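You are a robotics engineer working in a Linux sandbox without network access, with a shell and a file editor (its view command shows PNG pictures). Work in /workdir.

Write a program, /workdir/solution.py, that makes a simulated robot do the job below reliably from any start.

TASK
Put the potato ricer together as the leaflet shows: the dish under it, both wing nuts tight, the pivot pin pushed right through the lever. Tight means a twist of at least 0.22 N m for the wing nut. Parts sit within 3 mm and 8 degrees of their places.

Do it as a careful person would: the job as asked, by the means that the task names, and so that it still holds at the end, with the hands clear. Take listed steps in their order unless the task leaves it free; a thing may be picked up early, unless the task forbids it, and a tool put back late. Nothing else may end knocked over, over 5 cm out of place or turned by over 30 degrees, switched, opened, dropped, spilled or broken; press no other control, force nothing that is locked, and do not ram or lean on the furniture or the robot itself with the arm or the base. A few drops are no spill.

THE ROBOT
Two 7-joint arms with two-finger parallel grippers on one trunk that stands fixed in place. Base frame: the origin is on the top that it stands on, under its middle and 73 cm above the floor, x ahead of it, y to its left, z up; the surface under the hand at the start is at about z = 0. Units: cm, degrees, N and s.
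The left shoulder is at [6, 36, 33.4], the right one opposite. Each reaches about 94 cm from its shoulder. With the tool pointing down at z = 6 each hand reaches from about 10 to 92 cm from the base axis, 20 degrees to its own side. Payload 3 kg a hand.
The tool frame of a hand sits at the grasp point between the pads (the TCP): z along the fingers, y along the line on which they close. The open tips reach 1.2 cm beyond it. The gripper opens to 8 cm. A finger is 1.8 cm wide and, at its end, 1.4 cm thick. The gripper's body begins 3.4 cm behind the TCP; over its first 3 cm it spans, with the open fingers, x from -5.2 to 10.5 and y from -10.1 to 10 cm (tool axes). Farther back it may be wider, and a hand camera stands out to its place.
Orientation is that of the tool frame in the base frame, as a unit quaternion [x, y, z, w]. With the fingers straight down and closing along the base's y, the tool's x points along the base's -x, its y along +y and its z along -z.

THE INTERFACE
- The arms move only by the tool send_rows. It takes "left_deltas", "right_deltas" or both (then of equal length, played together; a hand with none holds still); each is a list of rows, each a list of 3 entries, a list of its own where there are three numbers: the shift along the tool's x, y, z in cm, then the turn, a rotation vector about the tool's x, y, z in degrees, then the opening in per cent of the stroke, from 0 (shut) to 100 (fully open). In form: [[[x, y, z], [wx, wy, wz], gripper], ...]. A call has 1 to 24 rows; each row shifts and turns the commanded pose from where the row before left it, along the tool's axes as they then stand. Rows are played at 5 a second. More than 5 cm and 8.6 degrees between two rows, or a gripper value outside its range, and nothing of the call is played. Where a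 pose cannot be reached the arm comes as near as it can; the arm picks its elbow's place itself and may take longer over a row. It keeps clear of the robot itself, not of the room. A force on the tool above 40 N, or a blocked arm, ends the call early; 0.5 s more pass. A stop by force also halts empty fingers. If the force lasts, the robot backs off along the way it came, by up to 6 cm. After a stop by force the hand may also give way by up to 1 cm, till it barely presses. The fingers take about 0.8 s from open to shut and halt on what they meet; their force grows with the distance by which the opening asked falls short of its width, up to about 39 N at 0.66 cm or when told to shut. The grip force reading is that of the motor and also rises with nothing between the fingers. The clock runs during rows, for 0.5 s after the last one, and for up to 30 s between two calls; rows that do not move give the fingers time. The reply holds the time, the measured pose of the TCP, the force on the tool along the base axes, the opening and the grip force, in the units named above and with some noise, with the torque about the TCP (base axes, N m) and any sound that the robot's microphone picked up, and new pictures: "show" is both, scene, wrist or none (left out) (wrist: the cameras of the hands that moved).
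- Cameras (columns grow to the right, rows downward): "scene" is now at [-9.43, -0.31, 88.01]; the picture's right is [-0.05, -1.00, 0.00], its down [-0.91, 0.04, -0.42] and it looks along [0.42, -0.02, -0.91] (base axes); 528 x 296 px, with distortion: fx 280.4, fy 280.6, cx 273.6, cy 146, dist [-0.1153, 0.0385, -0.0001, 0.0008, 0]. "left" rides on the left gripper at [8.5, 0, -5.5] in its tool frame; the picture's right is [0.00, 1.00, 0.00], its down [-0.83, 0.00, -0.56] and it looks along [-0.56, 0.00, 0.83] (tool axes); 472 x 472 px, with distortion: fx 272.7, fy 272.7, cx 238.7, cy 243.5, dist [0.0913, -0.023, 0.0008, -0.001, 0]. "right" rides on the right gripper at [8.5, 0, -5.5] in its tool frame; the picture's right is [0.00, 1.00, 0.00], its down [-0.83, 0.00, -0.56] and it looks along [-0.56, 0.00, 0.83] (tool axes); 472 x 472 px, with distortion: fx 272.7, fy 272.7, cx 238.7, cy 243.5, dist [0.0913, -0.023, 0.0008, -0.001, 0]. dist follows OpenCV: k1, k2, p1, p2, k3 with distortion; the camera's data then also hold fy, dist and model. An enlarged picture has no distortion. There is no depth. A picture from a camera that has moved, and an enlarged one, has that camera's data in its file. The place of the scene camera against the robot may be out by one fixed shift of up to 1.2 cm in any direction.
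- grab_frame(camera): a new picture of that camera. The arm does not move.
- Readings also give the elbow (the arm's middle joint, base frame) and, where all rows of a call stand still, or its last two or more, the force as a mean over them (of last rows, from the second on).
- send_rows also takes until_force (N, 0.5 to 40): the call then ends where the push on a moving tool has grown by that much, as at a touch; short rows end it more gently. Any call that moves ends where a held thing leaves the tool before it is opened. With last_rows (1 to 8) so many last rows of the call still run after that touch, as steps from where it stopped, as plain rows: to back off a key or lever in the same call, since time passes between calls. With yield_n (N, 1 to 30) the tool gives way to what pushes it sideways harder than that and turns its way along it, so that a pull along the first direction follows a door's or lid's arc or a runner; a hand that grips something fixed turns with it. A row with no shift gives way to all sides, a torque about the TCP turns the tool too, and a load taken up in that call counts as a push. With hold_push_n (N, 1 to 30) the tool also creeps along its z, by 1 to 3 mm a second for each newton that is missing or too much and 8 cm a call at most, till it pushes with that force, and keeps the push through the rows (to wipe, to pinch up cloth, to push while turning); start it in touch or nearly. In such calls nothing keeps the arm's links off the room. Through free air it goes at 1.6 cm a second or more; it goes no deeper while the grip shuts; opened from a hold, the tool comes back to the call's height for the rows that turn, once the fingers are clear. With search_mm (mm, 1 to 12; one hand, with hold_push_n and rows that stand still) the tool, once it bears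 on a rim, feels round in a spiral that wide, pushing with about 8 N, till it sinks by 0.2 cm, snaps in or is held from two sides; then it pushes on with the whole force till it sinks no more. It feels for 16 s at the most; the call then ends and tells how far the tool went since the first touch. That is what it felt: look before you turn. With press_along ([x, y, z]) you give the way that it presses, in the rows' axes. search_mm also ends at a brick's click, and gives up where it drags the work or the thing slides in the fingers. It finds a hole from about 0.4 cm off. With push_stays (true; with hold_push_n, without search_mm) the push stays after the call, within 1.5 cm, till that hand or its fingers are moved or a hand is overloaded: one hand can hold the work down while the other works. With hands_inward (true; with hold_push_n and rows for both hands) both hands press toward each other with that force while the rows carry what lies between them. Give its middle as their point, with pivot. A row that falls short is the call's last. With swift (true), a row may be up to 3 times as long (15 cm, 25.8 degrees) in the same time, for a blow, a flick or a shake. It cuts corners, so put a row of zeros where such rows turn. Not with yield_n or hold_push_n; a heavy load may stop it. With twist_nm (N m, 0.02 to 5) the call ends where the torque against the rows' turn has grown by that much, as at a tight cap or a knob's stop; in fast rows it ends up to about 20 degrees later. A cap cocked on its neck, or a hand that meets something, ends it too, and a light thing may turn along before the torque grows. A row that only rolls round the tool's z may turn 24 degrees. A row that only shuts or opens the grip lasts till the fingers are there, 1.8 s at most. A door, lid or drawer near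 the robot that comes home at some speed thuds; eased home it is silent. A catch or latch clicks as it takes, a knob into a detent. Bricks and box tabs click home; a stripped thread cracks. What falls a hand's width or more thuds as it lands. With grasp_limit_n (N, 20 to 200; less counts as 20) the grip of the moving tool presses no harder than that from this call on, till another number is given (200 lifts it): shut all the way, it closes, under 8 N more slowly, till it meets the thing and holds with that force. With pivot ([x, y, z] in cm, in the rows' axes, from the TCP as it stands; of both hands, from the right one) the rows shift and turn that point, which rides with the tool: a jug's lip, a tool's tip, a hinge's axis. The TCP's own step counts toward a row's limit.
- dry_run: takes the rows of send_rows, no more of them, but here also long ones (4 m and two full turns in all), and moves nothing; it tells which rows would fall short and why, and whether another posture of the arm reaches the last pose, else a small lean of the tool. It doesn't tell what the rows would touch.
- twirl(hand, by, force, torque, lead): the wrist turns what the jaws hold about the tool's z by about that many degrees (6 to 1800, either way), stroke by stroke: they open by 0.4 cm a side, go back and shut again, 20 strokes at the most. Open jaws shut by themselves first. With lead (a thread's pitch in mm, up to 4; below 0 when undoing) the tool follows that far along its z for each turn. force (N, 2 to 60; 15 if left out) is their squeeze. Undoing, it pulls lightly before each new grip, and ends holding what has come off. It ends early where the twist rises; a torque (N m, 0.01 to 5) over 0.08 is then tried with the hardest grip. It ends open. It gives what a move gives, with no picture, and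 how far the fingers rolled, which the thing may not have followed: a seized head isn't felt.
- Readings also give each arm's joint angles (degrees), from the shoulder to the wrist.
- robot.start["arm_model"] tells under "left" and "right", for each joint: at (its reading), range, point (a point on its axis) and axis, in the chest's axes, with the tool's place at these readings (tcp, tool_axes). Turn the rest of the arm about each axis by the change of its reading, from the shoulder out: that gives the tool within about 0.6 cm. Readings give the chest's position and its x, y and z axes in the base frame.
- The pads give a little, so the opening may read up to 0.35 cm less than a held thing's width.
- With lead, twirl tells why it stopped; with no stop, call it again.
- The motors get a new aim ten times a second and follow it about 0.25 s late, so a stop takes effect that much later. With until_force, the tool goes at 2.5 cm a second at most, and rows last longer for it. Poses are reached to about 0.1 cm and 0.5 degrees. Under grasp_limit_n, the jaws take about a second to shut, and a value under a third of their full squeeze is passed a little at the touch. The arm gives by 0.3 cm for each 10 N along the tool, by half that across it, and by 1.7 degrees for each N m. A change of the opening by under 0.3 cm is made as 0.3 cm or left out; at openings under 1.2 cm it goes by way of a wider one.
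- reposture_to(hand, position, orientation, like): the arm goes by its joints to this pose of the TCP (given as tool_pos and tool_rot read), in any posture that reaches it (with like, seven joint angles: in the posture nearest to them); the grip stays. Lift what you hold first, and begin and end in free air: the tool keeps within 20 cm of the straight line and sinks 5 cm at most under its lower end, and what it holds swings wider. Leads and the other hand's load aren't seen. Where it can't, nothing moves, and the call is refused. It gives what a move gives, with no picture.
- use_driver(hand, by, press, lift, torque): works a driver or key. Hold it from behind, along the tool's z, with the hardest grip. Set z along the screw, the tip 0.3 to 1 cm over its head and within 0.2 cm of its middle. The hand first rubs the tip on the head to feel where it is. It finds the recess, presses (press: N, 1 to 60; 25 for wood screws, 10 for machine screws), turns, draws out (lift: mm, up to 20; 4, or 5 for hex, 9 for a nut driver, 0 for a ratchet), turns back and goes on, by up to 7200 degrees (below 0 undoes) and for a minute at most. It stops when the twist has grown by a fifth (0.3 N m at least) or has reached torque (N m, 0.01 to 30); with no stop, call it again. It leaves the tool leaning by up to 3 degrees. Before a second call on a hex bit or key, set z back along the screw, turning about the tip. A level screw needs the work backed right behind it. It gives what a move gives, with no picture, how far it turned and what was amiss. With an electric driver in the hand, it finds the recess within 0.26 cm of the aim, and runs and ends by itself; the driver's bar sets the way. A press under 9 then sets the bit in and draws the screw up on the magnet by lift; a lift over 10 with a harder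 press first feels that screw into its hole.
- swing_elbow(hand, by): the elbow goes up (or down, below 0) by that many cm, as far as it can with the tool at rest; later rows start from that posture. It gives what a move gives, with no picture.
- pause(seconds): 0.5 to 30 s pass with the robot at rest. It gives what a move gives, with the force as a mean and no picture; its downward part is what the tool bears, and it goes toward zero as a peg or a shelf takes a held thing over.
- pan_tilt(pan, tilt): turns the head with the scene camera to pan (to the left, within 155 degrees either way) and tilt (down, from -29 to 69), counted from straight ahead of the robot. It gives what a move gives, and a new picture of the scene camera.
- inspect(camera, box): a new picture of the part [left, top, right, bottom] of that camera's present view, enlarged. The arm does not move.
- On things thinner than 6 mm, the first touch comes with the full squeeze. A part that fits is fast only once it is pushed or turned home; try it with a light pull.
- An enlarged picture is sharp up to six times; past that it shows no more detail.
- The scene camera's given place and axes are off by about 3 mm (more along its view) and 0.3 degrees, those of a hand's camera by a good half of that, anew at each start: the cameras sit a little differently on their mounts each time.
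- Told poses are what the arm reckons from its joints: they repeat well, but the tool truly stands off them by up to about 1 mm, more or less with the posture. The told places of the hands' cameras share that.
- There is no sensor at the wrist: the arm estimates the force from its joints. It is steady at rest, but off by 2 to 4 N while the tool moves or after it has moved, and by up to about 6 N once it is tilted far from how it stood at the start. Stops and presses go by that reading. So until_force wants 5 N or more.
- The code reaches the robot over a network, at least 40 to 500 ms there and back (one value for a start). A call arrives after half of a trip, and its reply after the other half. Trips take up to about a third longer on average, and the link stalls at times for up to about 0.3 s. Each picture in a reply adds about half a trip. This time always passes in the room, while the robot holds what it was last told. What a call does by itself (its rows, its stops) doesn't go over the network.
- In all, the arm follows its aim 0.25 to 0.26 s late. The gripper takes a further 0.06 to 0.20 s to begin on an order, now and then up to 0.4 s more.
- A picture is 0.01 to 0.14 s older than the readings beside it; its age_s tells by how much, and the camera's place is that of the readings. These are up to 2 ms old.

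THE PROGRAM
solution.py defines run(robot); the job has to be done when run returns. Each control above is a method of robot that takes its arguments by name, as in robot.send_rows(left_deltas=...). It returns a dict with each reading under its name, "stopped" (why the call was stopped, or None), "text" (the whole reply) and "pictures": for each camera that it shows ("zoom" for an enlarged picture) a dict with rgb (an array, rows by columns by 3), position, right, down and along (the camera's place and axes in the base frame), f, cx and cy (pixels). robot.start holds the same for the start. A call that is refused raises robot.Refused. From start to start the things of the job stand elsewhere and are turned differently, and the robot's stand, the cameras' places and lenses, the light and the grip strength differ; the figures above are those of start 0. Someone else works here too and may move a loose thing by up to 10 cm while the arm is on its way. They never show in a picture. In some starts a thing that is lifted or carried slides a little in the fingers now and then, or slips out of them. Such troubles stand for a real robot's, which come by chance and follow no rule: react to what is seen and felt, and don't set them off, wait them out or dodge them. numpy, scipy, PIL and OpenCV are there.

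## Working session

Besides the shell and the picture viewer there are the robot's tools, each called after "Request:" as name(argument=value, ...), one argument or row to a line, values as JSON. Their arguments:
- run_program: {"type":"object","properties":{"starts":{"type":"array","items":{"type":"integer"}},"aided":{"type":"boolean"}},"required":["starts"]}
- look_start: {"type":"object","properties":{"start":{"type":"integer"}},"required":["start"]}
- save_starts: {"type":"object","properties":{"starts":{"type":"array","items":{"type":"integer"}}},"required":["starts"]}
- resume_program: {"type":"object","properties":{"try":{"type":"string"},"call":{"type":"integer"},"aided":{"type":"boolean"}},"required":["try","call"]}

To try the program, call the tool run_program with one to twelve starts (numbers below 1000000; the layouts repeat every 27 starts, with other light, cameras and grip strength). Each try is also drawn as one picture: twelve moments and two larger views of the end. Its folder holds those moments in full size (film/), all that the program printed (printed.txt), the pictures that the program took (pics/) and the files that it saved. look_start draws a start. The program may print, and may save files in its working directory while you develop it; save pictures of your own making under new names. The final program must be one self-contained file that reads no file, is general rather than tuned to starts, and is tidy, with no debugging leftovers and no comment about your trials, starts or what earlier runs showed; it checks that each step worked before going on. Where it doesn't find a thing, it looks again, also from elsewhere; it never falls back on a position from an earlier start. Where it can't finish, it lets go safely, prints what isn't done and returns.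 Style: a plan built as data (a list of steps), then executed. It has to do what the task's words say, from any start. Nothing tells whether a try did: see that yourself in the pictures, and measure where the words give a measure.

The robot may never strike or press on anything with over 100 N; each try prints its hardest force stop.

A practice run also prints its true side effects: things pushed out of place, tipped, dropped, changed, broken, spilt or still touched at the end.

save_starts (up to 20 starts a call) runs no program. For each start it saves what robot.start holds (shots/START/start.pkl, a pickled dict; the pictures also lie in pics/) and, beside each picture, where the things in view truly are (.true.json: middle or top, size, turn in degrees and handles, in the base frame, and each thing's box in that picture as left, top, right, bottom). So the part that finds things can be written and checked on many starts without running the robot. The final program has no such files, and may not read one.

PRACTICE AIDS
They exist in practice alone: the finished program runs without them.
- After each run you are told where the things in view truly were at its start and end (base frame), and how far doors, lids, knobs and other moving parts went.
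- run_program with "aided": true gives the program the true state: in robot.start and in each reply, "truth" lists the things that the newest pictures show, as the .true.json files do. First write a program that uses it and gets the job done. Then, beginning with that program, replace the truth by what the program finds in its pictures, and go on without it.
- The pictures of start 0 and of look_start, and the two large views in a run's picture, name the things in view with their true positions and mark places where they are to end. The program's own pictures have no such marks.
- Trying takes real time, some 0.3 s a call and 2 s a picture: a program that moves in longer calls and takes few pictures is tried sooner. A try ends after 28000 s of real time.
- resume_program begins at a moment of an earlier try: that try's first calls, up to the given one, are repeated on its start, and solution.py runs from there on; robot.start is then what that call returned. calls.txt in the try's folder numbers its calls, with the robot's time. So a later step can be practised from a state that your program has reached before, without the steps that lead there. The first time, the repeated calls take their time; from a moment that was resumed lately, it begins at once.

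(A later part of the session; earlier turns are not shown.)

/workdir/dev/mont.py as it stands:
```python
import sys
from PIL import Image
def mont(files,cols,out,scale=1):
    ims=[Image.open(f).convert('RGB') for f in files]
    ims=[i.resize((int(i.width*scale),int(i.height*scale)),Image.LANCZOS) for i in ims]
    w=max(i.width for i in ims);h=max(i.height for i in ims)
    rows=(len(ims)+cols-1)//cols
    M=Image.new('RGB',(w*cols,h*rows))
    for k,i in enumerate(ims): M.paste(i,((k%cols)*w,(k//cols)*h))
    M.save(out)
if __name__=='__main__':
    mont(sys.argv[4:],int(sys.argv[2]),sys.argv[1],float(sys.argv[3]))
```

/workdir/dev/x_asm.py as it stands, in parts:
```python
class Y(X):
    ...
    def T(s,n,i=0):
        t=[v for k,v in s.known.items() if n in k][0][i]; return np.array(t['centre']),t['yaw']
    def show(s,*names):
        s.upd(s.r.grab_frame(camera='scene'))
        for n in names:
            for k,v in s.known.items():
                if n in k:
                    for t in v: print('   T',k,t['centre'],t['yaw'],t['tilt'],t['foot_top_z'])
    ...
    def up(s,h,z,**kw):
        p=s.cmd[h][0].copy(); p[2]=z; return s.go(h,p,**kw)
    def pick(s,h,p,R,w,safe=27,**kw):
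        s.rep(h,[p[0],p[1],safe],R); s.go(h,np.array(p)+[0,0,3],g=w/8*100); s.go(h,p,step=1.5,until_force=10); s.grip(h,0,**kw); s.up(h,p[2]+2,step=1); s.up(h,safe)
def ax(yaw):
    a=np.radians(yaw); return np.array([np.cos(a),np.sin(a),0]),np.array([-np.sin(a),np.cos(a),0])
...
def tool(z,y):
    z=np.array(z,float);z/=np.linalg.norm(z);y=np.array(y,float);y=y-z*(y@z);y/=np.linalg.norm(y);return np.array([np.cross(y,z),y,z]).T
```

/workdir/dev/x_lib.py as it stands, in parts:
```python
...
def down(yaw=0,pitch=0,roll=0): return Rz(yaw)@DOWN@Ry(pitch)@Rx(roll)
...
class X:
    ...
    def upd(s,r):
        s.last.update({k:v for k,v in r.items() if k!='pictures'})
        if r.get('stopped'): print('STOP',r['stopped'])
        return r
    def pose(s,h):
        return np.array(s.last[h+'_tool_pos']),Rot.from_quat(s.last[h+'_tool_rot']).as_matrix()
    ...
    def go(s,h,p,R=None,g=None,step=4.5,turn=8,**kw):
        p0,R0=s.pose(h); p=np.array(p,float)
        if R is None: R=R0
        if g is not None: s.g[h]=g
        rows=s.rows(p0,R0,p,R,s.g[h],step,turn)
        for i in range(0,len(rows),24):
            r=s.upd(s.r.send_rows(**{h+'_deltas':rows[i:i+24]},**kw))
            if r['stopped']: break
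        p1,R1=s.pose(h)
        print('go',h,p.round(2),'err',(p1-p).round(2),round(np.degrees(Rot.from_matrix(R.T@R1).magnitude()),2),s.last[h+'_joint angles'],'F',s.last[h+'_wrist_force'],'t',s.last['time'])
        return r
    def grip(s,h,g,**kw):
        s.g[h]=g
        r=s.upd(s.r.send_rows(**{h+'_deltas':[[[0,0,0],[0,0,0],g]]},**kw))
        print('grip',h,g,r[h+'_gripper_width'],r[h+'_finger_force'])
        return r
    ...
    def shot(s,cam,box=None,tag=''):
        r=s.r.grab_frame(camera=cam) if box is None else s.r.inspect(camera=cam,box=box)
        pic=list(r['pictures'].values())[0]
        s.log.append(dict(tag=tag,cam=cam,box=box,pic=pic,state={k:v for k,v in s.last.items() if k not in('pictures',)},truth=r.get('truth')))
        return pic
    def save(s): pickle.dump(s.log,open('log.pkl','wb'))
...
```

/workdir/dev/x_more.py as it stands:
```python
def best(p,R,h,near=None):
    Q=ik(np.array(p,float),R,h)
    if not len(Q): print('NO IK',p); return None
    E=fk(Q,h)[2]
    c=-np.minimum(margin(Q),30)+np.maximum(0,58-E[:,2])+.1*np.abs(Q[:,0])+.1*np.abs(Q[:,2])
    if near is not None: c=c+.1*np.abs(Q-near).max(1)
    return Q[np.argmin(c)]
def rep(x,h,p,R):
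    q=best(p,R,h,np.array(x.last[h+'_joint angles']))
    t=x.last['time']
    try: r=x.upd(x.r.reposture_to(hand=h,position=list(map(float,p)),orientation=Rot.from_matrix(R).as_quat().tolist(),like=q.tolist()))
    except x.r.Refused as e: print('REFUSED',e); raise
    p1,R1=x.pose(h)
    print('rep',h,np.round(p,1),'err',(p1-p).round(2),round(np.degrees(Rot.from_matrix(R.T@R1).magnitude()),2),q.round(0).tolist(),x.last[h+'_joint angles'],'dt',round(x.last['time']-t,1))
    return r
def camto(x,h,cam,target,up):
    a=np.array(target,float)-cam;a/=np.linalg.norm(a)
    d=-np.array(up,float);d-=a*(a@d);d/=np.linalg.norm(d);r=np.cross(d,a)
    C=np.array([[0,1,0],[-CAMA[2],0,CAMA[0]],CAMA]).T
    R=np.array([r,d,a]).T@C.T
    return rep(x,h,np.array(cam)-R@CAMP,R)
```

```bash
cd /workdir; P=$(ls -d runs/* | tail -1); grep -v '^STOP\|taken\|^  |' $P/printed.txt | cut -c1-130 | head -44; tail -1 $P/calls.txt;python3 dev/mont.py tmp/m1.png 5 0.75 $(ls $P/pics/*left.png|tail -5); grep -n grab $P/calls.txt
```

```text
rep right [ -5. -80.  45.] err [ 0.08 -0.05 -0.02] 0.32 [-24.0, -48.0, -57.0, 119.0, -38.0, 92.0, 29.0] [-23.6, -48.3, -56.7, 118.
go left [ 23.33 -22.89  26.  ] err [ 0.19  0.38 -0.11] 0.08 F [-1.0, -1.5, 1.0] [0.03, 0.01, 0.08] w 2.33 t 58.7
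go left [ 23.33 -22.89  15.6 ] err [0.15 0.45 8.2 ] 0.11 F [-1.3, -0.8, 1.8] [0.06, -0.18, 0.18] w 2.33 t 61.7
grip left 50 4.02 0.1
go left [ 23.48 -22.44  27.  ] err [ 0.   -0.01  0.02] 0.23 F [-0.7, -0.5, -0.1] [0.06, -0.07, 0.15] w 4.02 t 63.6
rep left [45.3  8.7 27. ] err [0.02 0.   0.01] 0.13 [6.0, -8.0, 28.0, 137.0, 5.0, 51.0, -52.0] [6.3, -8.2, 28.2, 136.8, 4.8, 50.6,
go left [45.27  8.7   4.35] err [-0.02 -0.06  0.02] 0.26 F [-2.2, -0.4, 1.0] [0.08, -0.36, 0.08] w 3.52 t 69.4
go left [45.27  8.7   1.35] err [ 0.02  0.01 -0.03] 0.53 F [-1.2, -1.8, 3.6] [0.14, -0.29, 0.17] w 3.52 t 71.2
grip left 0 1.44 36.6
go left [45.27  8.7   3.35] err [-0.01  0.04 -0.11] 0.32 F [1.6, -1.0, -0.7] [0.04, -0.07, -0.01] w 1.44 t 73.4
go left [45.27  8.7  27.  ] err [ 0.01  0.01 -0.03] 0.29 F [-0.2, -1.0, -1.6] [0.03, -0.25, -0.04] w 1.44 t 75.4
go left [ 27.79 -16.11  22.  ] err [-0.06  0.01 -0.05] 0.11 F [0.5, -1.8, -2.1] [0.1, -0.02, 0.14] w 1.44 t 77.6
go left [ 27.79 -16.11   7.  ] err [-0.07  0.    0.74] 0.4 F [-1.0, -0.7, 0.0] [-0.11, -0.11, 0.13] w 1.45 t 84.6
   T ricer cradle [23.7, -15.9, 6.9] -93.0 6 [5.5, 8.3]
   T ricer stand [23.7, -15.9, 9.2] -93.0 0 [0.0, 18.4]
grip left 40 3.24 0.0
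go left [ 27.72 -16.11  27.  ] err [-0.07  0.05  0.01] 0.52 F [0.2, -2.2, 0.0] [0.17, -0.09, 0.0] w 3.24 t 88.0
   T ricer cradle [23.7, -15.9, 6.9] -93.0 6 [5.5, 8.3]
   T ricer stand [23.7, -15.9, 9.2] -93.0 0 [0.0, 18.4]
rep left [42.4 -9.2 27. ] err [-0.07 -0.05 -0.03] 0.14 [7.0, 13.0, 46.0, 116.0, -11.0, 55.0, -34.0] [7.5, 13.1, 45.8, 116.0, -11.5
go left [42.44 -9.2   5.2 ] err [-0.02  0.01  0.07] 0.14 F [2.2, -1.5, 0.3] [-0.09, 0.03, 0.08] w 2.53 t 92.5
go left [42.44 -9.2   2.2 ] err [ 0.01 -0.04  0.01] 0.14 F [-1.4, -2.1, -0.7] [-0.04, -0.41, 0.18] w 2.53 t 94.4
grip left 0 0.32 36.8
go left [42.44 -9.2   4.2 ] err [-0.01  0.04 -0.03] 0.14 F [-0.9, -1.9, -1.0] [0.07, -0.3, -0.05] w 0.32 t 96.6
go left [42.44 -9.2  27.  ] err [-0.02  0.05 -0.03] 0.14 F [-1.7, -1.6, 0.6] [0.13, -0.25, 0.05] w 0.32 t 98.5
go left [ 27.54 -16.1   24.  ] err [-0.03 -0.06 -0.01] 0.27 F [0.8, -0.5, -1.7] [0.02, 0.13, 0.16] w 0.32 t 99.9
go left [ 27.54 -16.1   11.5 ] err [-0.   -0.01 -0.02] 0.26 F [-0.8, -0.9, 0.4] [0.17, -0.2, 0.15] w 0.32 t 101.1
go left [ 27.54 -16.1    8.5 ] err [-0.01 -0.12  0.63] 0.14 F [-0.5, -2.8, 0.0] [0.05, -0.13, 0.06] w 0.32 t 104.1
grip left 25 2.01 0.0
go left [ 27.53 -16.22  27.  ] err [0.1  0.21 0.02] 0.11 F [0.4, -2.8, 0.8] [0.28, 0.0, -0.11] w 2.01 t 106.7
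   T ricing sieve [23.8, -16.0, 7.8] -97.0 6 [6.3, 9.3]
   T ricer stand [23.7, -15.9, 9.2] -93.0 0 [0.0, 18.4]
rep left [ 40.4 -22.7  27. ] err [-0.04  0.01 -0.05] 0.15 [42.0, 28.0, 21.0, 91.0, -11.0, 63.0, 8.0] [42.0, 27.8, 21.3, 91.1, -10.
go left [ 40.4 -22.7   8.6] err [ 0.03 -0.02 -0.05] 0.15 F [0.9, -1.5, 1.3] [0.1, -0.01, 0.1] w 8.0 t 110.2
go left [ 40.4 -22.7   5.6] err [-0.03 -0.02  0.03] 0.15 F [0.1, -3.1, 1.2] [0.19, -0.02, 0.1] w 8.0 t 112.0
grip left 0 7.21 36.8
go left [ 40.4 -22.7   7.6] err [ 0.01  0.06 -0.05] 0.15 F [-0.4, -1.0, -1.7] [-0.07, -0.13, -0.1] w 7.21 t 114.6
go left [ 40.4 -22.7  27. ] err [ 0.    0.03 -0.01] 0.11 F [0.5, -3.1, -1.0] [0.24, -0.19, 0.05] w 7.21 t 116.2
go left [ 23.7 -15.9  27. ] err [ 0.    0.06 -0.01] 0.15 F [-1.0, -2.5, -0.1] [0.13, -0.25, 0.14] w 7.21 t 118.0
go left [ 23.7 -15.9  16.5] err [-0.02  0.01 -0.08] 0.11 F [-1.2, -0.6, 0.3] [0.16, -0.31, 0.2] w 7.21 t 119.2
go left [ 23.7 -15.9  12. ] err [ 0.11 -0.04  1.05] 0.15 F [0.0, -4.6, 0.8] [0.05, -0.23, 0.19] w 7.21 t 122.8
grip left 100 8.0 0.1
go left [ 23.81 -15.94  27.  ] err [-0.13  0.01  0.09] 0.16 F [0.5, -1.3, 0.4] [0.17, -0.14, -0.01] w 8.0 t 125.3
   T ricer barrel [23.7, -16.1, 10.1] -100.0 6 [6.7, 13.5]
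93 142.0 s grab_frame
8:8 12.9 s grab_frame
9:9 13.1 s grab_frame
12:12 17.1 s grab_frame
16:16 22.1 s grab_frame
24:24 36.0 s grab_frame
26:26 41.0 s grab_frame
29:29 43.6 s grab_frame
48:48 77.7 s grab_frame
50:50 85.0 s grab_frame
51:51 85.2 s grab_frame
54:54 88.1 s grab_frame
63:63 101.2 s grab_frame
67:67 106.8 s grab_frame
76:76 119.3 s grab_frame
80:80 125.4 s grab_frame
89:89 137.9 s grab_frame
93:93 142.0 s grab_frame
```

View /workdir/tmp/m1.png

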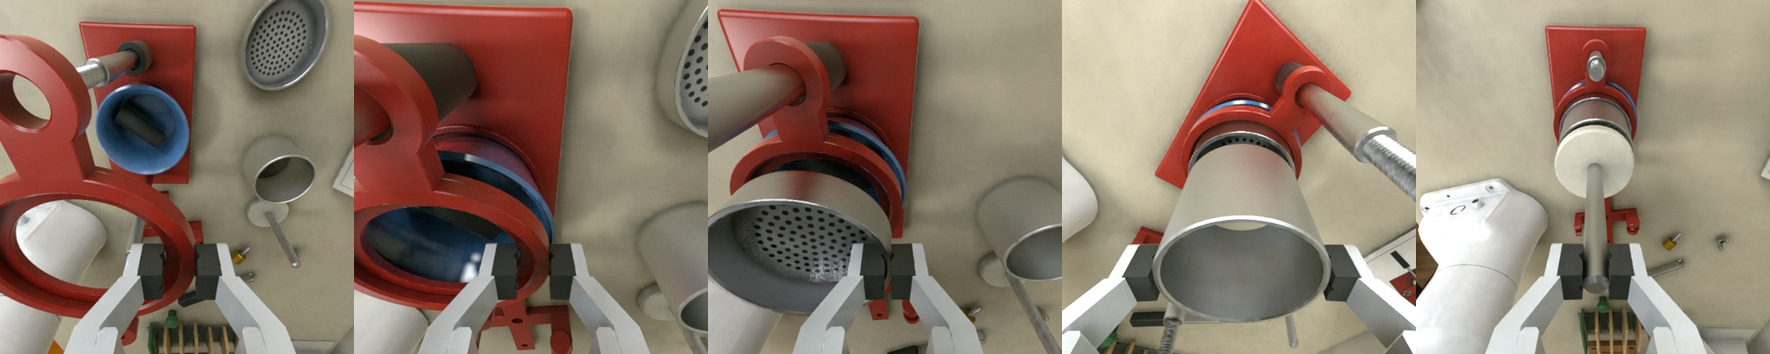

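```bash
cd /workdir; cat > dev/e5.py <<'E'
def run(robot):
    x=Y(robot); h='right'
    K={k:v for k,v in x.known.items()}
    x.rep('left',[-5,80,45],down(100))
    st,sy=x.T('stand'); st[2]=0; u,v=ax(sy)
    x.up(h,36); x.rep(h,[35,10,28],down(0))
    x.go(h,st+7*u+Z*24,tool(-Z,-u),g=45); x.go(h,st+7*u+Z*17.3,step=1.5,until_force=10,extra=0)
    x.upd(robot.pause(seconds=1)); print(x.last[h+'_wrist_force'],x.last[h+'_moment'])
    x.grip(h,0); x.go(h,st+7*u+Z*18.8,step=.5,extra=3); x.show('stand')
    x.go(h,st+7*u+Z*17.3,step=.5); x.go(h,st+11*u+Z*17.3,step=1,extra=2); x.show('stand')
    x.grip(h,45); x.up(h,27); x.show('stand')
    st,sy=x.T('stand'); st[2]=0; u,v=ax(sy)
    c,cy=np.array([14.6,15.2,0]),-93; cu,cv=ax(cy); c=c-.3*cv
    x.pick(h,c+4.3*cu+Z*1.35,tool(-Z,cv),4.5)
    x.shot(h,None,'bridge'); x.show('bridge')
    x.go(h,st+4.3*u+Z*27,tool(-Z,v)); x.go(h,st+4.3*u+Z*20.5); x.shot(h,None,'bridge'); x.go(h,st+4.3*u+Z*15.5,step=.3,until_force=7)
    x.grip(h,55); x.up(h,27); x.show('bridge','stand')
    c,cy=np.array([48,3.3,0]),-50; cu,cv=ax(cy)
    x.pick(h,c+Z*1.35,tool(-Z,cv if cv[1]>0 else -cv),4.2)
    x.shot(h,None,'nut')
    x.go(h,st+7*u+Z*27,tool(-Z,-u)); x.go(h,st+7*u+Z*20.5); x.shot(h,None,'nut'); x.go(h,st+7*u+Z*18,step=.2,until_force=6)
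    x.show('wing','stand')
    x.save()
E
cat dev/kin0.py dev/x_lib.py dev/x_more.py dev/x_asm.py dev/e5.py > solution.py
cat > dev/last.sh <<'E'
P=$(ls -d /workdir/runs/* | tail -1); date; echo $P; grep -v '^STOP\|taken' $P/printed.txt | sed 's/; the commanded pose now.*//' | cut -c1-${1:-170}; tail -1 $P/calls.txt
E
```

```text
(no output)
```

Request:
run_program(
  starts=[11],
  aided=true,
)

```text
start 11: the program ran to its end; ended at 77 s after 42 calls; force stops 1, the hardest at 40 N; side effects: ricer nut is still touched; picture: runs/012_start11/film.png
truly, at the start (base frame, cm): ricer stand middle [30.4, 32.9, 9.2], turned -88.0 degrees; mash dish middle [15.7, 48.0, 2.2], turned -80.0 degrees; spacer tube middle [15.0, 66.3, 2.8], turned -86.0 degrees; spacer tube middle [28.7, 67.9, 2.8], turned -102.0 degrees; ricer cradle middle [39.3, 54.5, 0.5], turned -73.0 degrees; ricing sieve middle [43.0, 38.0, 1.0], turned -100.0 degrees; ricer barrel middle [42.6, 26.3, 3.0], turned -98.0 degrees; ricer plunger middle [40.5, 13.9, 5.5], turned -103.0 degrees; ricer bridge middle [14.6, 15.2, 2.4], turned -93.0 degrees; ricer lever middle [25.3, -3.3, 0.9], turned -121.0 degrees; pivot pin middle [30.3, 15.9, 1.0], turned -84.0 degrees; wing nut middle [16.2, 73.6, 1.0], turned -69.0 degrees; wing nut middle [48.0, 3.3, 1.0], turned -50.0 degrees; ricer leaflet middle [59.3, 30.6, 13.3], turned -89.0 degrees; short vented board middle [45.5, -30.5, 3.2], turned -90.0 degrees
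truly, at the end (base frame, cm): ricer stand middle [30.6, 29.6, 9.2], turned -88.0 degrees; mash dish middle [15.7, 48.0, 2.2], turned -80.0 degrees; spacer tube middle [15.0, 66.3, 2.8], turned -86.0 degrees; spacer tube middle [28.7, 67.9, 2.8], turned -102.0 degrees; ricer cradle middle [39.3, 54.5, 0.5], turned -73.0 degrees; ricing sieve middle [43.0, 38.0, 1.0], turned -100.0 degrees; ricer barrel middle [42.6, 26.3, 3.0], turned -98.0 degrees; ricer plunger middle [40.5, 13.9, 5.5], turned -103.0 degrees; ricer bridge middle [31.1, 29.6, 18.2], turned -88.0 degrees; ricer lever middle [25.3, -3.3, 0.9], turned -121.0 degrees; pivot pin middle [30.3, 15.9, 1.0], turned -84.0 degrees; wing nut middle [16.2, 73.6, 1.0], turned -69.0 degrees; wing nut middle [30.8, 22.6, 18.6], turned 1.0 degrees; ricer leaflet middle [60.3, 32.0, 13.3], turned -87.0 degrees; green lid knob middle [23.5, -17.5, 1.7], turned 180.0 degrees
r along as the tool got
go right [30.75 25.3  15.5 ] err [-0.04  0.03  1.57] 0.13 F [-0.2, -2.0, -2.3] [0.17, -0.07, 0.03] w 2.58 t 48.2
grip right 55 4.39 0.0
go right [30.71 25.33 27.  ] err [ 0.01 -0.05 -0.02] 0.11 F [-0.4, -1.6, -0.4] [0.24, -0.07, 0.04] w 4.39 t 51.0
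  | taken
   T ricer bridge [31.1, 29.6, 18.2] -88.0 7 [15.1, 21.3]
   T ricer stand [30.6, 29.6, 9.2] -88.0 0 [0.0, 18.4]
rep right [48.   3.3 27. ] err [-0.05  0.02  0.01] 0.2 [52.0, 8.0, -9.0, 117.0, 2.0, 54.0, 92.0] [46.3, 8.4, -3.3, 117.3, 0.6, 54.4, 92.9] dt 7.9
STOP stopped in row 6 (right hand): the force on the tool passed its limit at 40 N (the readings are from after the stop); the commanded pose is now the measured one
  | stops so far: 1, the hardest at 40 N
  | stopped in row 6 (right hand): the force on the tool passed its limit at 40 N (the readings are from after the stop); the commanded pose is now the measured one
go right [48.    3.3   4.35] err [0.05 0.09 2.37] 0.13 F [-1.6, -2.1, 0.8] [0.32, -0.13, 0.08] w 4.39 t 61.1
  | stops so far: 1, the hardest at 40 N
go right [48.    3.3   1.35] err [-0.05  0.    0.02] 0.0 F [-0.7, -1.9, 0.0] [0.24, -0.16, 0.1] w 4.39 t 64.2
  | stops so far: 1, the hardest at 40 N
grip right 0 1.8 41.1
  | stops so far: 1, the hardest at 40 N
go right [48.    3.3   3.35] err [-0.01 -0.06  0.  ] 0.0 F [-0.3, -2.0, -1.8] [0.2, -0.01, -0.03] w 1.8 t 66.8
  | stops so far: 1, the hardest at 40 N
go right [48.   3.3 27. ] err [-0.04 -0.06  0.02] 0.16 F [-0.8, -1.0, -1.0] [0.19, -0.17, -0.05] w 1.8 t 68.8
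  | stops so far: 1, the hardest at 40 N
go right [30.84 22.6  27.  ] err [-0.04  0.04 -0.02] 0.37 F [-1.5, -2.0, 0.0] [0.24, -0.2, 0.09] w 1.8 t 71.7
  | stops so far: 1, the hardest at 40 N
go right [30.84 22.6  20.5 ] err [ 0.01  0.05 -0.03] 0.33 F [-1.8, -2.0, -0.9] [0.39, -0.19, 0.13] w 1.8 t 72.9
STOP stopped in row 10 (right hand): the force on the tool changed by as much as was asked; the commanded pose now lies on the row's line, as far along as the tool got
  | stops so far: 1, the hardest at 40 N
  | stopped in row 10 (right hand): the force on the tool changed by as much as was asked; the commanded pose now lies on the row's line, as far along as the tool got
go right [30.84 22.6  18.  ] err [-0.07  0.05  0.9 ] 0.37 F [-1.3, -0.4, -0.2] [0.07, -0.17, 0.13] w 1.8 t 76.2
  | taken
   T wing nut [16.2, 73.6, 1.0] -69.0 0 [0.0, 2.0]
   T wing nut [30.8, 22.6, 18.6] 1.0 0 [17.5, 19.6]
   T ricer stand [30.6, 29.6, 9.2] -88.0 0 [0.0, 18.4]
```

```bash
cd /workdir; bash dev/last.sh 130 | head -24; P=$(ls -d runs/* | tail -1); tail -1 $P/calls.txt; python3 dev/mont.py tmp/m1.png 4 0.8 $(ls $P/pics/*right.png|tail -4)
```

```text
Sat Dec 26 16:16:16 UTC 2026
/workdir/runs/012_start11
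rep left [-5. 80. 45.] err [-0.02  0.02  0.02] 0.34 [-104.0, -19.0, -0.0, 122.0, -0.0, 78.0, -4.0] [-101.9, -19.4, -1.8, 121.9, -0
go right [56.05  0.88 36.  ] err [-0.03  0.02  0.03] 0.11 F [-1.3, -1.2, -0.7] [0.21, -0.23, 0.05] w 7.99 t 3.5
rep right [35. 10. 28.] err [-0.01  0.   -0.03] 0.26 [30.0, 3.0, 28.0, 123.0, -2.0, 54.0, 59.0] [32.5, 2.8, 25.5, 123.6, -1.7, 53.
go right [30.64 25.9  24.  ] err [-0.06 -0.01  0.  ] 0.13 F [0.1, -2.0, -1.0] [0.28, 0.13, -0.03] w 3.6 t 7.3
go right [30.64 25.9  17.3 ] err [-0.02 -0.    0.03] 0.13 F [-0.8, -1.6, 0.7] [0.27, -0.2, 0.05] w 3.6 t 10.9
[-0.8, -1.5, 0.6] [0.26, -0.2, 0.05]
grip right 0 0.75 41.2
go right [30.64 25.9  18.8 ] err [-0.06 -0.07 -0.67] 1.39 F [-1.0, 0.6, -20.8] [-0.72, 0.05, -0.03] w 0.78 t 16.2
   T ricer stand [30.4, 32.4, 9.6] -88.0 3 [-0.1, 19.3]
go right [30.64 25.9  17.3 ] err [ 0.11 -0.06  0.8 ] 0.32 F [-2.7, -10.0, -6.4] [-0.54, -0.05, 0.02] w 0.78 t 17.9
go right [30.78 21.91 17.3 ] err [-0.01  0.65  0.07] 1.49 F [-1.1, 8.6, -4.7] [-0.04, 0.08, -0.04] w 0.75 t 20.2
   T ricer stand [30.6, 29.6, 9.3] -88.0 0 [0.0, 18.5]
grip right 45 3.54 0.1
go right [30.77 22.56 27.  ] err [-0.02 -0.47 -0.22] 0.26 F [-1.1, -1.7, -0.9] [0.28, -0.03, 0.02] w 3.54 t 24.3
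   T ricer stand [30.6, 29.6, 9.2] -88.0 0 [0.0, 18.4]
rep right [14.1 10.9 27. ] err [-0.03 -0.01 -0.01] 0.27 [-17.0, 41.0, 103.0, 134.0, -45.0, 65.0, -154.0] [-16.0, 42.2, 102.9, 133.
go right [14.08 10.92  4.35] err [-0.05  0.04  0.  ] 0.18 F [0.2, -0.3, 0.6] [0.17, -0.1, 0.02] w 4.45 t 33.2
go right [14.08 10.92  1.35] err [ 0.02 -0.01 -0.08] 0.18 F [-1.1, -1.3, 1.6] [0.24, -0.25, 0.0] w 4.45 t 35.2
grip right 0 2.58 41.3
go right [14.08 10.92  3.35] err [-0.02 -0.   -0.08] 0.33 F [-1.0, -0.8, -2.8] [0.06, -0.25, 0.06] w 2.58 t 38.0
go right [14.08 10.92 27.  ] err [ 0.   -0.   -0.01] 0.18 F [-1.1, -2.3, -2.8] [0.22, -0.17, 0.04] w 2.58 t 40.1
   T ricer bridge [14.6, 15.2, 28.0] -93.0 0 [25.6, 30.4]
42 76.6 s grab_frame
```

View /workdir/tmp/m1.png

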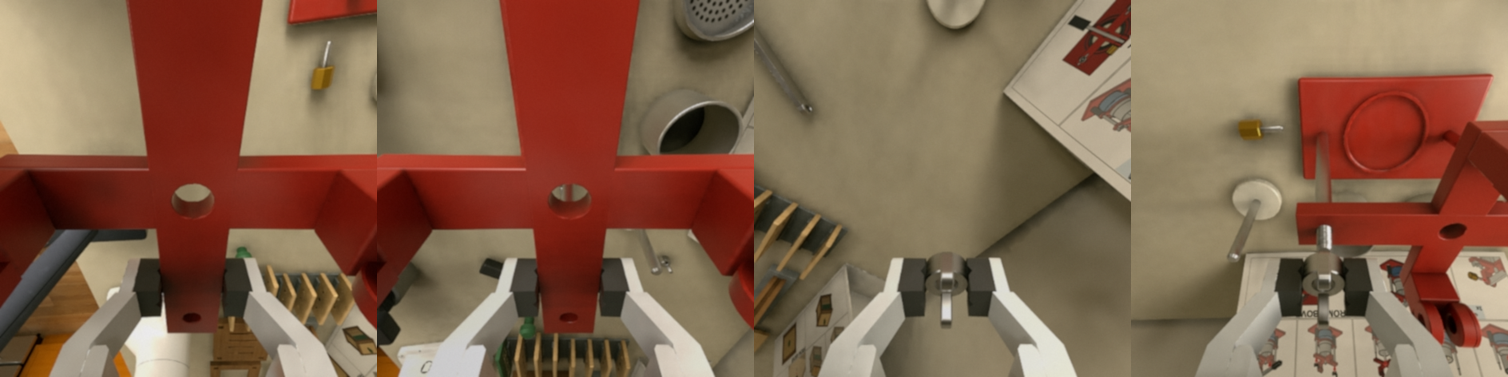

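```bash
cd /workdir; cat > dev/e6.py <<'E'
def run(robot):
    x=Y(robot); h='right'
    st=np.array([30.6,29.6,0]); sy=-88; u,v=ax(sy)
    for i in range(3):
        r=x.upd(robot.twirl(hand=h,by=1800,force=30,torque=0.3,lead=1.25))
        print({k:r[k] for k in r if k.startswith('right') or k=='time'}, [k for k in r if not k.startswith(('right','left'))])
        x.show('wing','bridge','stand')
        if r['stopped']: break
    x.cmd[h]=x.pose(h); x.g[h]=45
    x.up(h,27)
    c,cy=np.array([25.3,-3.3,0]),-121; cu,cv=ax(cy)
    x.go(h,c+Z*27,tool(-Z,-cu))
    x.pick(h,c-1.5*cv+Z*1.6,tool(-Z,-cu),3)
    x.show('lever'); x.shot(h,None,'lever')
    x.save()
E
cat dev/kin0.py dev/x_lib.py dev/x_more.py dev/x_asm.py dev/e6.py > solution.py
```

```text
(no output)
```

Request:
resume_program(
  try="012_start11",
  call=42,
  aided=true,
)

```text
start 11: the program ran to its end; ended at 293 s after 16 calls; force stops 0; side effects: ricer lever is still touched; picture: runs/013_start11/film.png
truly, at the start (base frame, cm): ricer stand middle [30.4, 32.9, 9.2], turned -88.0 degrees; mash dish middle [15.7, 48.0, 2.2], turned -80.0 degrees; spacer tube middle [15.0, 66.3, 2.8], turned -86.0 degrees; spacer tube middle [28.7, 67.9, 2.8], turned -102.0 degrees; ricer cradle middle [39.3, 54.5, 0.5], turned -73.0 degrees; ricing sieve middle [43.0, 38.0, 1.0], turned -100.0 degrees; ricer barrel middle [42.6, 26.3, 3.0], turned -98.0 degrees; ricer plunger middle [40.5, 13.9, 5.5], turned -103.0 degrees; ricer bridge middle [14.6, 15.2, 2.4], turned -93.0 degrees; ricer lever middle [25.3, -3.3, 0.9], turned -121.0 degrees; pivot pin middle [30.3, 15.9, 1.0], turned -84.0 degrees; wing nut middle [16.2, 73.6, 1.0], turned -69.0 degrees; wing nut middle [48.0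, 3.3, 1.0], turned -50.0 degrees; ricer leaflet middle [59.3, 30.6, 13.3], turned -89.0 degrees; short vented board middle [45.5, -30.5, 3.2], turned -90.0 degrees
truly, at the end (base frame, cm): ricer stand middle [30.9, 29.4, 9.2], turned -89.0 degrees; mash dish middle [15.7, 48.0, 2.2], turned -80.0 degrees; spacer tube middle [15.0, 66.3, 2.8], turned -86.0 degrees; spacer tube middle [28.7, 67.9, 2.8], turned -102.0 degrees; ricer cradle middle [39.3, 54.5, 0.5], turned -73.0 degrees; ricing sieve middle [43.0, 38.0, 1.0], turned -100.0 degrees; ricer barrel middle [42.6, 26.3, 3.0], turned -98.0 degrees; ricer plunger middle [40.5, 13.9, 5.5], turned -103.0 degrees; ricer bridge middle [31.4, 29.4, 18.2], turned -89.0 degrees; ricer lever middle [25.3, -3.3, 26.3], turned -121.0 degrees; pivot pin middle [30.3, 15.9, 1.0], turned -84.0 degrees; wing nut middle [16.2, 73.6, 1.0], turned -69.0 degrees; wing nut middle [31.1, 22.4, 17.9], turned 173.0 degrees; green lid knob middle [23.5, -17.5, 1.7], turned 180.0 degrees; long vented board middle [25.5, -30.5, 3.2], turned -90.0 degrees; long vented board middle [21.5, -30.5, 3.2], turned -90.0 degrees
9.2] -87.0 0 [0.0, 18.4]
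  | fingers rolled: 710.0
  | strokes: 5
{'time': 205.3, 'right_tool_pos': [30.86, 22.64, 18.48], 'right_tool_rot': [0.257, 0.966, -0.004, 0.004], 'right_wrist_force': [-1.4, -1.0, 0.5], 'right_mean force': [-1.4, -1.03, 0.4], 'right_moment': [0.19, -0.13, 0.04], 'right_gripper_width': 4.79, 'right_finger_force': 0.1, 'right_joint angles': [59.2, 25.3, 8.6, 106.5, -5.6, 49.0, 100.6], 'right_elbow': [15.6, -17.41, 58.49]} ['stopped', 'text', 'time', 'chest position', 'chest axes', 'head pan, tilt', 'fingers rolled', 'strokes', 'truth', 'pictures']
  | taken
   T wing nut [16.2, 73.6, 1.0] -69.0 0 [0.0, 2.0]
   T wing nut [30.8, 22.6, 18.3] -7.0 0 [17.3, 19.3]
   T ricer bridge [31.0, 29.7, 18.2] -88.0 7 [15.1, 21.3]
   T ricer stand [30.5, 29.6, 9.2] -88.0 0 [0.0, 18.4]
  | fingers rolled: 900.0
  | strokes: 6
{'time': 277.4, 'right_tool_pos': [31.08, 22.45, 18.07], 'right_tool_rot': [0.259, 0.966, -0.01, 0.004], 'right_wrist_force': [-0.5, -1.3, 0.9], 'right_mean force': [-0.48, -1.29, 0.76], 'right_moment': [0.24, -0.13, 0.06], 'right_gripper_width': 4.79, 'right_finger_force': 0.0, 'right_joint angles': [59.2, 25.7, 8.4, 106.3, -5.7, 49.5, 100.5], 'right_elbow': [15.8, -17.31, 58.29]} ['stopped', 'text', 'time', 'chest position', 'chest axes', 'head pan, tilt', 'fingers rolled', 'strokes', 'truth', 'pictures']
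  | taken
   T wing nut [16.2, 73.6, 1.0] -69.0 0 [0.0, 2.0]
   T wing nut [31.1, 22.4, 17.9] 173.0 0 [16.9, 18.9]
   T ricer bridge [31.4, 29.4, 18.2] -89.0 6 [15.2, 21.2]
   T ricer stand [30.9, 29.4, 9.2] -89.0 0 [0.0, 18.4]
go right [31.08 22.45 27.  ] err [ 0.   -0.12  0.01] 0.16 F [-1.3, -1.7, -0.8] [0.24, -0.06, 0.07] w 3.6 t 279.1
go right [25.3 -3.3 27. ] err [ 0.05 -0.05 -0.04] 0.53 F [-0.9, -0.5, -1.6] [0.14, -0.09, 0.0] w 3.6 t 281.9
rep right [24.  -2.5 27. ] err [0.05 0.09 0.08] 0.27 [53.0, -25.0, 9.0, 154.0, 5.0, 51.0, 89.0] [53.8, -25.0, 7.9, 153.8, 4.6, 51.1, 89.0] dt 1.2
go right [24.01 -2.53  4.6 ] err [-0.   -0.01  0.07] 0.26 F [-0.6, -0.1, -0.1] [0.08, -0.22, 0.23] w 3.03 t 284.9
go right [24.01 -2.53  1.6 ] err [ 0.06  0.02 -0.01] 0.19 F [-0.8, -0.4, 0.4] [0.11, -0.04, 0.18] w 3.03 t 286.9
grip right 0 0.78 41.1
go right [24.01 -2.53  3.6 ] err [ 0.04 -0.01  0.08] 0.19 F [-1.2, -1.7, -2.5] [0.2, -0.17, -0.05] w 0.78 t 289.6
go right [24.01 -2.53 27.  ] err [ 0.02  0.04 -0.02] 0.22 F [0.3, -0.7, -2.7] [0.21, 0.09, -0.07] w 0.78 t 291.6
  | taken
   T ricer lever [25.2, -3.3, 26.3] -121.0 0 [25.3, 27.2]
```

```bash
cd /workdir; bash dev/last.sh 700 | grep -v 'stops so far' | head -24
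```

```text
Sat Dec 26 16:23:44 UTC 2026
/workdir/runs/013_start11
  | fingers rolled: 977.0
  | strokes: 7
{'time': 145.2, 'right_tool_pos': [30.85, 22.65, 18.67], 'right_tool_rot': [0.336, 0.942, 0.004, 0.006], 'right_wrist_force': [-1.7, -1.0, 0.1], 'right_mean force': [-1.76, -0.86, -0.21], 'right_moment': [0.08, -0.16, 0.01], 'right_gripper_width': 2.92, 'right_finger_force': 0.0, 'right_joint angles': [61.3, 24.7, 6.4, 107.2, -4.4, 47.9, 109.4], 'right_elbow': [15.1, -17.5, 58.71]} ['stopped', 'text', 'time', 'chest position', 'chest axes', 'head pan, tilt', 'fingers rolled', 'strokes', 'truth', 'pictures']
   T wing nut [16.2, 73.6, 1.0] -69.0 0 [0.0, 2.0]
   T wing nut [30.8, 22.7, 18.5] -61.0 0 [17.5, 19.5]
   T ricer bridge [31.0, 29.7, 18.2] -87.0 6 [15.2, 21.2]
   T ricer stand [30.5, 29.7, 9.2] -87.0 0 [0.0, 18.4]
  | fingers rolled: 710.0
  | strokes: 5
{'time': 205.3, 'right_tool_pos': [30.86, 22.64, 18.48], 'right_tool_rot': [0.257, 0.966, -0.004, 0.004], 'right_wrist_force': [-1.4, -1.0, 0.5], 'right_mean force': [-1.4, -1.03, 0.4], 'right_moment': [0.19, -0.13, 0.04], 'right_gripper_width': 4.79, 'right_finger_force': 0.1, 'right_joint angles': [59.2, 25.3, 8.6, 106.5, -5.6, 49.0, 100.6], 'right_elbow': [15.6, -17.41, 58.49]} ['stopped', 'text', 'time', 'chest position', 'chest axes', 'head pan, tilt', 'fingers rolled', 'strokes', 'truth', 'pictures']
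   T wing nut [16.2, 73.6, 1.0] -69.0 0 [0.0, 2.0]
   T wing nut [30.8, 22.6, 18.3] -7.0 0 [17.3, 19.3]
   T ricer bridge [31.0, 29.7, 18.2] -88.0 7 [15.1, 21.3]
   T ricer stand [30.5, 29.6, 9.2] -88.0 0 [0.0, 18.4]
  | fingers rolled: 900.0
  | strokes: 6
{'time': 277.4, 'right_tool_pos': [31.08, 22.45, 18.07], 'right_tool_rot': [0.259, 0.966, -0.01, 0.004], 'right_wrist_force': [-0.5, -1.3, 0.9], 'right_mean force': [-0.48, -1.29, 0.76], 'right_moment': [0.24, -0.13, 0.06], 'right_gripper_width': 4.79, 'right_finger_force': 0.0, 'right_joint angles': [59.2, 25.7, 8.4, 106.3, -5.7, 49.5, 100.5], 'right_elbow': [15.8, -17.31, 58.29]} ['stopped', 'text', 'time', 'chest position', 'chest axes', 'head pan, tilt', 'fingers rolled', 'strokes', 'truth', 'pictures']
   T wing nut [16.2, 73.6, 1.0] -69.0 0 [0.0, 2.0]
   T wing nut [31.1, 22.4, 17.9] 173.0 0 [16.9, 18.9]
   T ricer bridge [31.4, 29.4, 18.2] -89.0 6 [15.2, 21.2]
   T ricer stand [30.9, 29.4, 9.2] -89.0 0 [0.0, 18.4]
go right [31.08 22.45 27.  ] err [ 0.   -0.12  0.01] 0.16 F [-1.3, -1.7, -0.8] [0.24, -0.06, 0.07] w 3.6 t 279.1
```

```bash
cd /workdir; head -14 runs/012_start11/calls.txt | tr '\n' ';'; cat > dev/e7.py <<'E'
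def run(robot):
    x=Y(robot); h='left'
    x.rep('right',[-5,-80,45],down(-100))
    st,sy=x.T('stand'); st[2]=0; u,v=ax(sy)
    x.up(h,36); x.go(h,[40,-8,34]); x.rep(h,st-7*u+Z*26,tool(-Z,-u))
    x.go(h,st-7*u+Z*17.6,g=45); x.grip(h,0)
    x.go(h,st-7*u+Z*18.6,step=.5,extra=2); x.show('stand')
    x.go(h,st-7*u+Z*18.6+[3,8,0],step=1.5,extra=1); x.show('stand')
    x.go(h,st-7*u+Z*18.6+[5,14,0],step=1.5,extra=1); x.show('stand')
    x.go(h,st-7*u+Z*17.6+[5,14,0],step=.5,extra=2); x.show('stand')
    x.grip(h,45); x.up(h,30); x.show('stand')
E
cat dev/kin0.py dev/x_lib.py dev/x_more.py dev/x_asm.py dev/e7.py > solution.py
```

```text
1 2.4 s reposture_to;2 3.5 s send_rows;3 5.3 s reposture_to;4 7.3 s send_rows;5 10.9 s send_rows;6 12.7 s pause;7 14.2 s send_rows;8 16.2 s send_rows;9 16.5 s grab_frame;10 17.9 s send_rows;11 20.2 s send_rows;12 20.5 s grab_frame;13 22.9 s send_rows;14 24.3 s send_rows;
```

Request:
run_program(
  starts=[10],
  aided=true,
)

```text
start 10: the program ran to its end; ended at 21 s after 17 calls; force stops 1, the hardest at 40 N; side effects: none; picture: runs/014_start10/film.png
truly, at the start (base frame, cm): ricer stand middle [22.6, -19.4, 9.2], turned -101.0 degrees; mash dish middle [13.0, 2.0, 2.2], turned -106.0 degrees; spacer tube middle [14.7, 13.5, 2.8], turned -58.0 degrees; spacer tube middle [31.0, 16.7, 2.8], turned -73.0 degrees; ricer cradle middle [40.6, 6.9, 0.5], turned -95.0 degrees; ricing sieve middle [36.6, -8.6, 1.0], turned -99.0 degrees; ricer barrel middle [35.9, -22.3, 3.0], turned -81.0 degrees; ricer plunger middle [41.3, -33.2, 5.5], turned -129.0 degrees; ricer bridge middle [24.5, -40.8, 2.4], turned -92.0 degrees; ricer lever middle [21.3, -56.6, 0.9], turned -88.0 degrees; pivot pin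 middle [36.4, -46.5, 1.0], turned -65.0 degrees; wing nut middle [31.0, 9.5, 1.0], turned -98.0 degrees; wing nut middle [42.7, -49.4, 1.0], turned -70.0 degrees; ricer leaflet middle [58.3, -23.0, 13.3], turned -89.0 degrees; green lid knob middle [23.5, -67.5, 1.7], turned -180.0 degrees; short vented board middle [37.5, -80.5, 3.2], turned -90.0 degrees
truly, at the end (base frame, cm): ricer stand middle [27.3, -5.6, 9.2], turned -104.0 degrees; mash dish middle [13.0, 2.0, 2.2], turned -106.0 degrees; spacer tube middle [14.7, 13.5, 2.8], turned -58.0 degrees; ricer cradle middle [40.6, 6.9, 0.5], turned -95.0 degrees; ricing sieve middle [36.6, -8.6, 1.0], turned -99.0 degrees; ricer barrel middle [35.9, -22.3, 3.0], turned -81.0 degrees; ricer plunger middle [41.3, -33.2, 5.5], turned -129.0 degrees; ricer bridge middle [24.5, -40.8, 2.4], turned -92.0 degrees; pivot pin middle [36.4, -46.5, 1.0], turned -65.0 degrees; wing nut middle [31.0, 9.5, 1.0], turned -98.0 degrees; ricer leaflet middle [58.3, -23.0, 13.3], turned -89.0 degrees
rep right [ -5. -80.  45.] err [ 0.08 -0.05  0.01] 0.18 [-62.0, -24.0, -35.0, 122.0, -14.0, 79.0, 8.0] [-62.2, -24.4, -34.8, 121.4, -13.9, 79.3, 7.9] dt 2.5
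go left [55.71 -5.03 36.  ] err [-0.04  0.07 -0.01] 0.0 F [1.0, 0.9, -0.1] [-0.07, 0.34, 0.11] w 8.0 t 3.6
go left [40. -8. 34.] err [-0.05  0.07 -0.02] 0.23 F [1.3, 0.3, -0.2] [0.21, 0.38, 0.01] w 8.0 t 5.0
rep left [ 23.9 -12.5  26. ] err [-0.01 -0.    0.03] 0.16 [-18.0, -3.0, 88.0, 130.0, 4.0, 50.0, 56.0] [-18.0, -3.6, 87.3, 130.0, 4.6, 50.1, 55.4] dt 3.1
go left [ 23.94 -12.53  17.6 ] err [0.02 0.01 0.01] 0.28 F [0.8, 0.5, 1.3] [-0.15, 0.41, 0.11] w 3.56 t 9.7
grip left 0 0.76 24.6
go left [ 23.94 -12.53  18.6 ] err [-0.06  0.12 -0.56] 0.93 F [-1.0, 0.1, -16.8] [0.27, 0.2, 0.0] w 0.76 t 12.4
  | taken
   T ricer stand [22.6, -19.1, 9.4] -101.0 2 [0.0, 18.9]
go left [26.94 -4.53 18.6 ] err [-0.03 -0.21  0.29] 1.16 F [-2.5, -5.7, -9.8] [-0.09, 0.12, 0.15] w 0.72 t 14.6
  | taken
   T ricer stand [24.2, -11.2, 9.2] -112.0 0 [0.0, 18.4]
go left [28.94  1.47 18.6 ] err [ 0.07 -0.36  0.38] 1.27 F [-0.1, -7.8, -3.5] [-0.19, 0.1, 0.12] w 0.72 t 16.7
  | taken
   T ricer stand [27.1, -5.6, 9.2] -104.0 0 [0.0, 18.4]
STOP stopped in row 5 (left hand): the force on the tool passed its limit at 40 N (the readings are from after the stop); the commanded pose is now the measured one
  | stops so far: 1, the hardest at 40 N
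  | stopped in row 5 (left hand): the force on the tool passed its limit at 40 N (the readings are from after the stop); the commanded pose is now the measured one
go left [28.94  1.47 17.6 ] err [ 0.11 -0.31  0.77] 0.16 F [-0.6, 2.5, 0.7] [0.05, 0.33, 0.17] w 0.76 t 18.4
  | taken
   T ricer stand [27.3, -5.6, 9.2] -104.0 0 [0.0, 18.4]
  | stops so far: 1, the hardest at 40 N
grip left 45 3.64 0.2
  | stops so far: 1, the hardest at 40 N
go left [29.05  1.16 30.  ] err [-0.08  0.07 -0.07] 0.11 F [0.4, 1.3, -0.9] [0.02, 0.19, -0.08] w 3.64 t 21.1
  | taken
   T ricer stand [27.3, -5.6, 9.2] -104.0 0 [0.0, 18.4]
```

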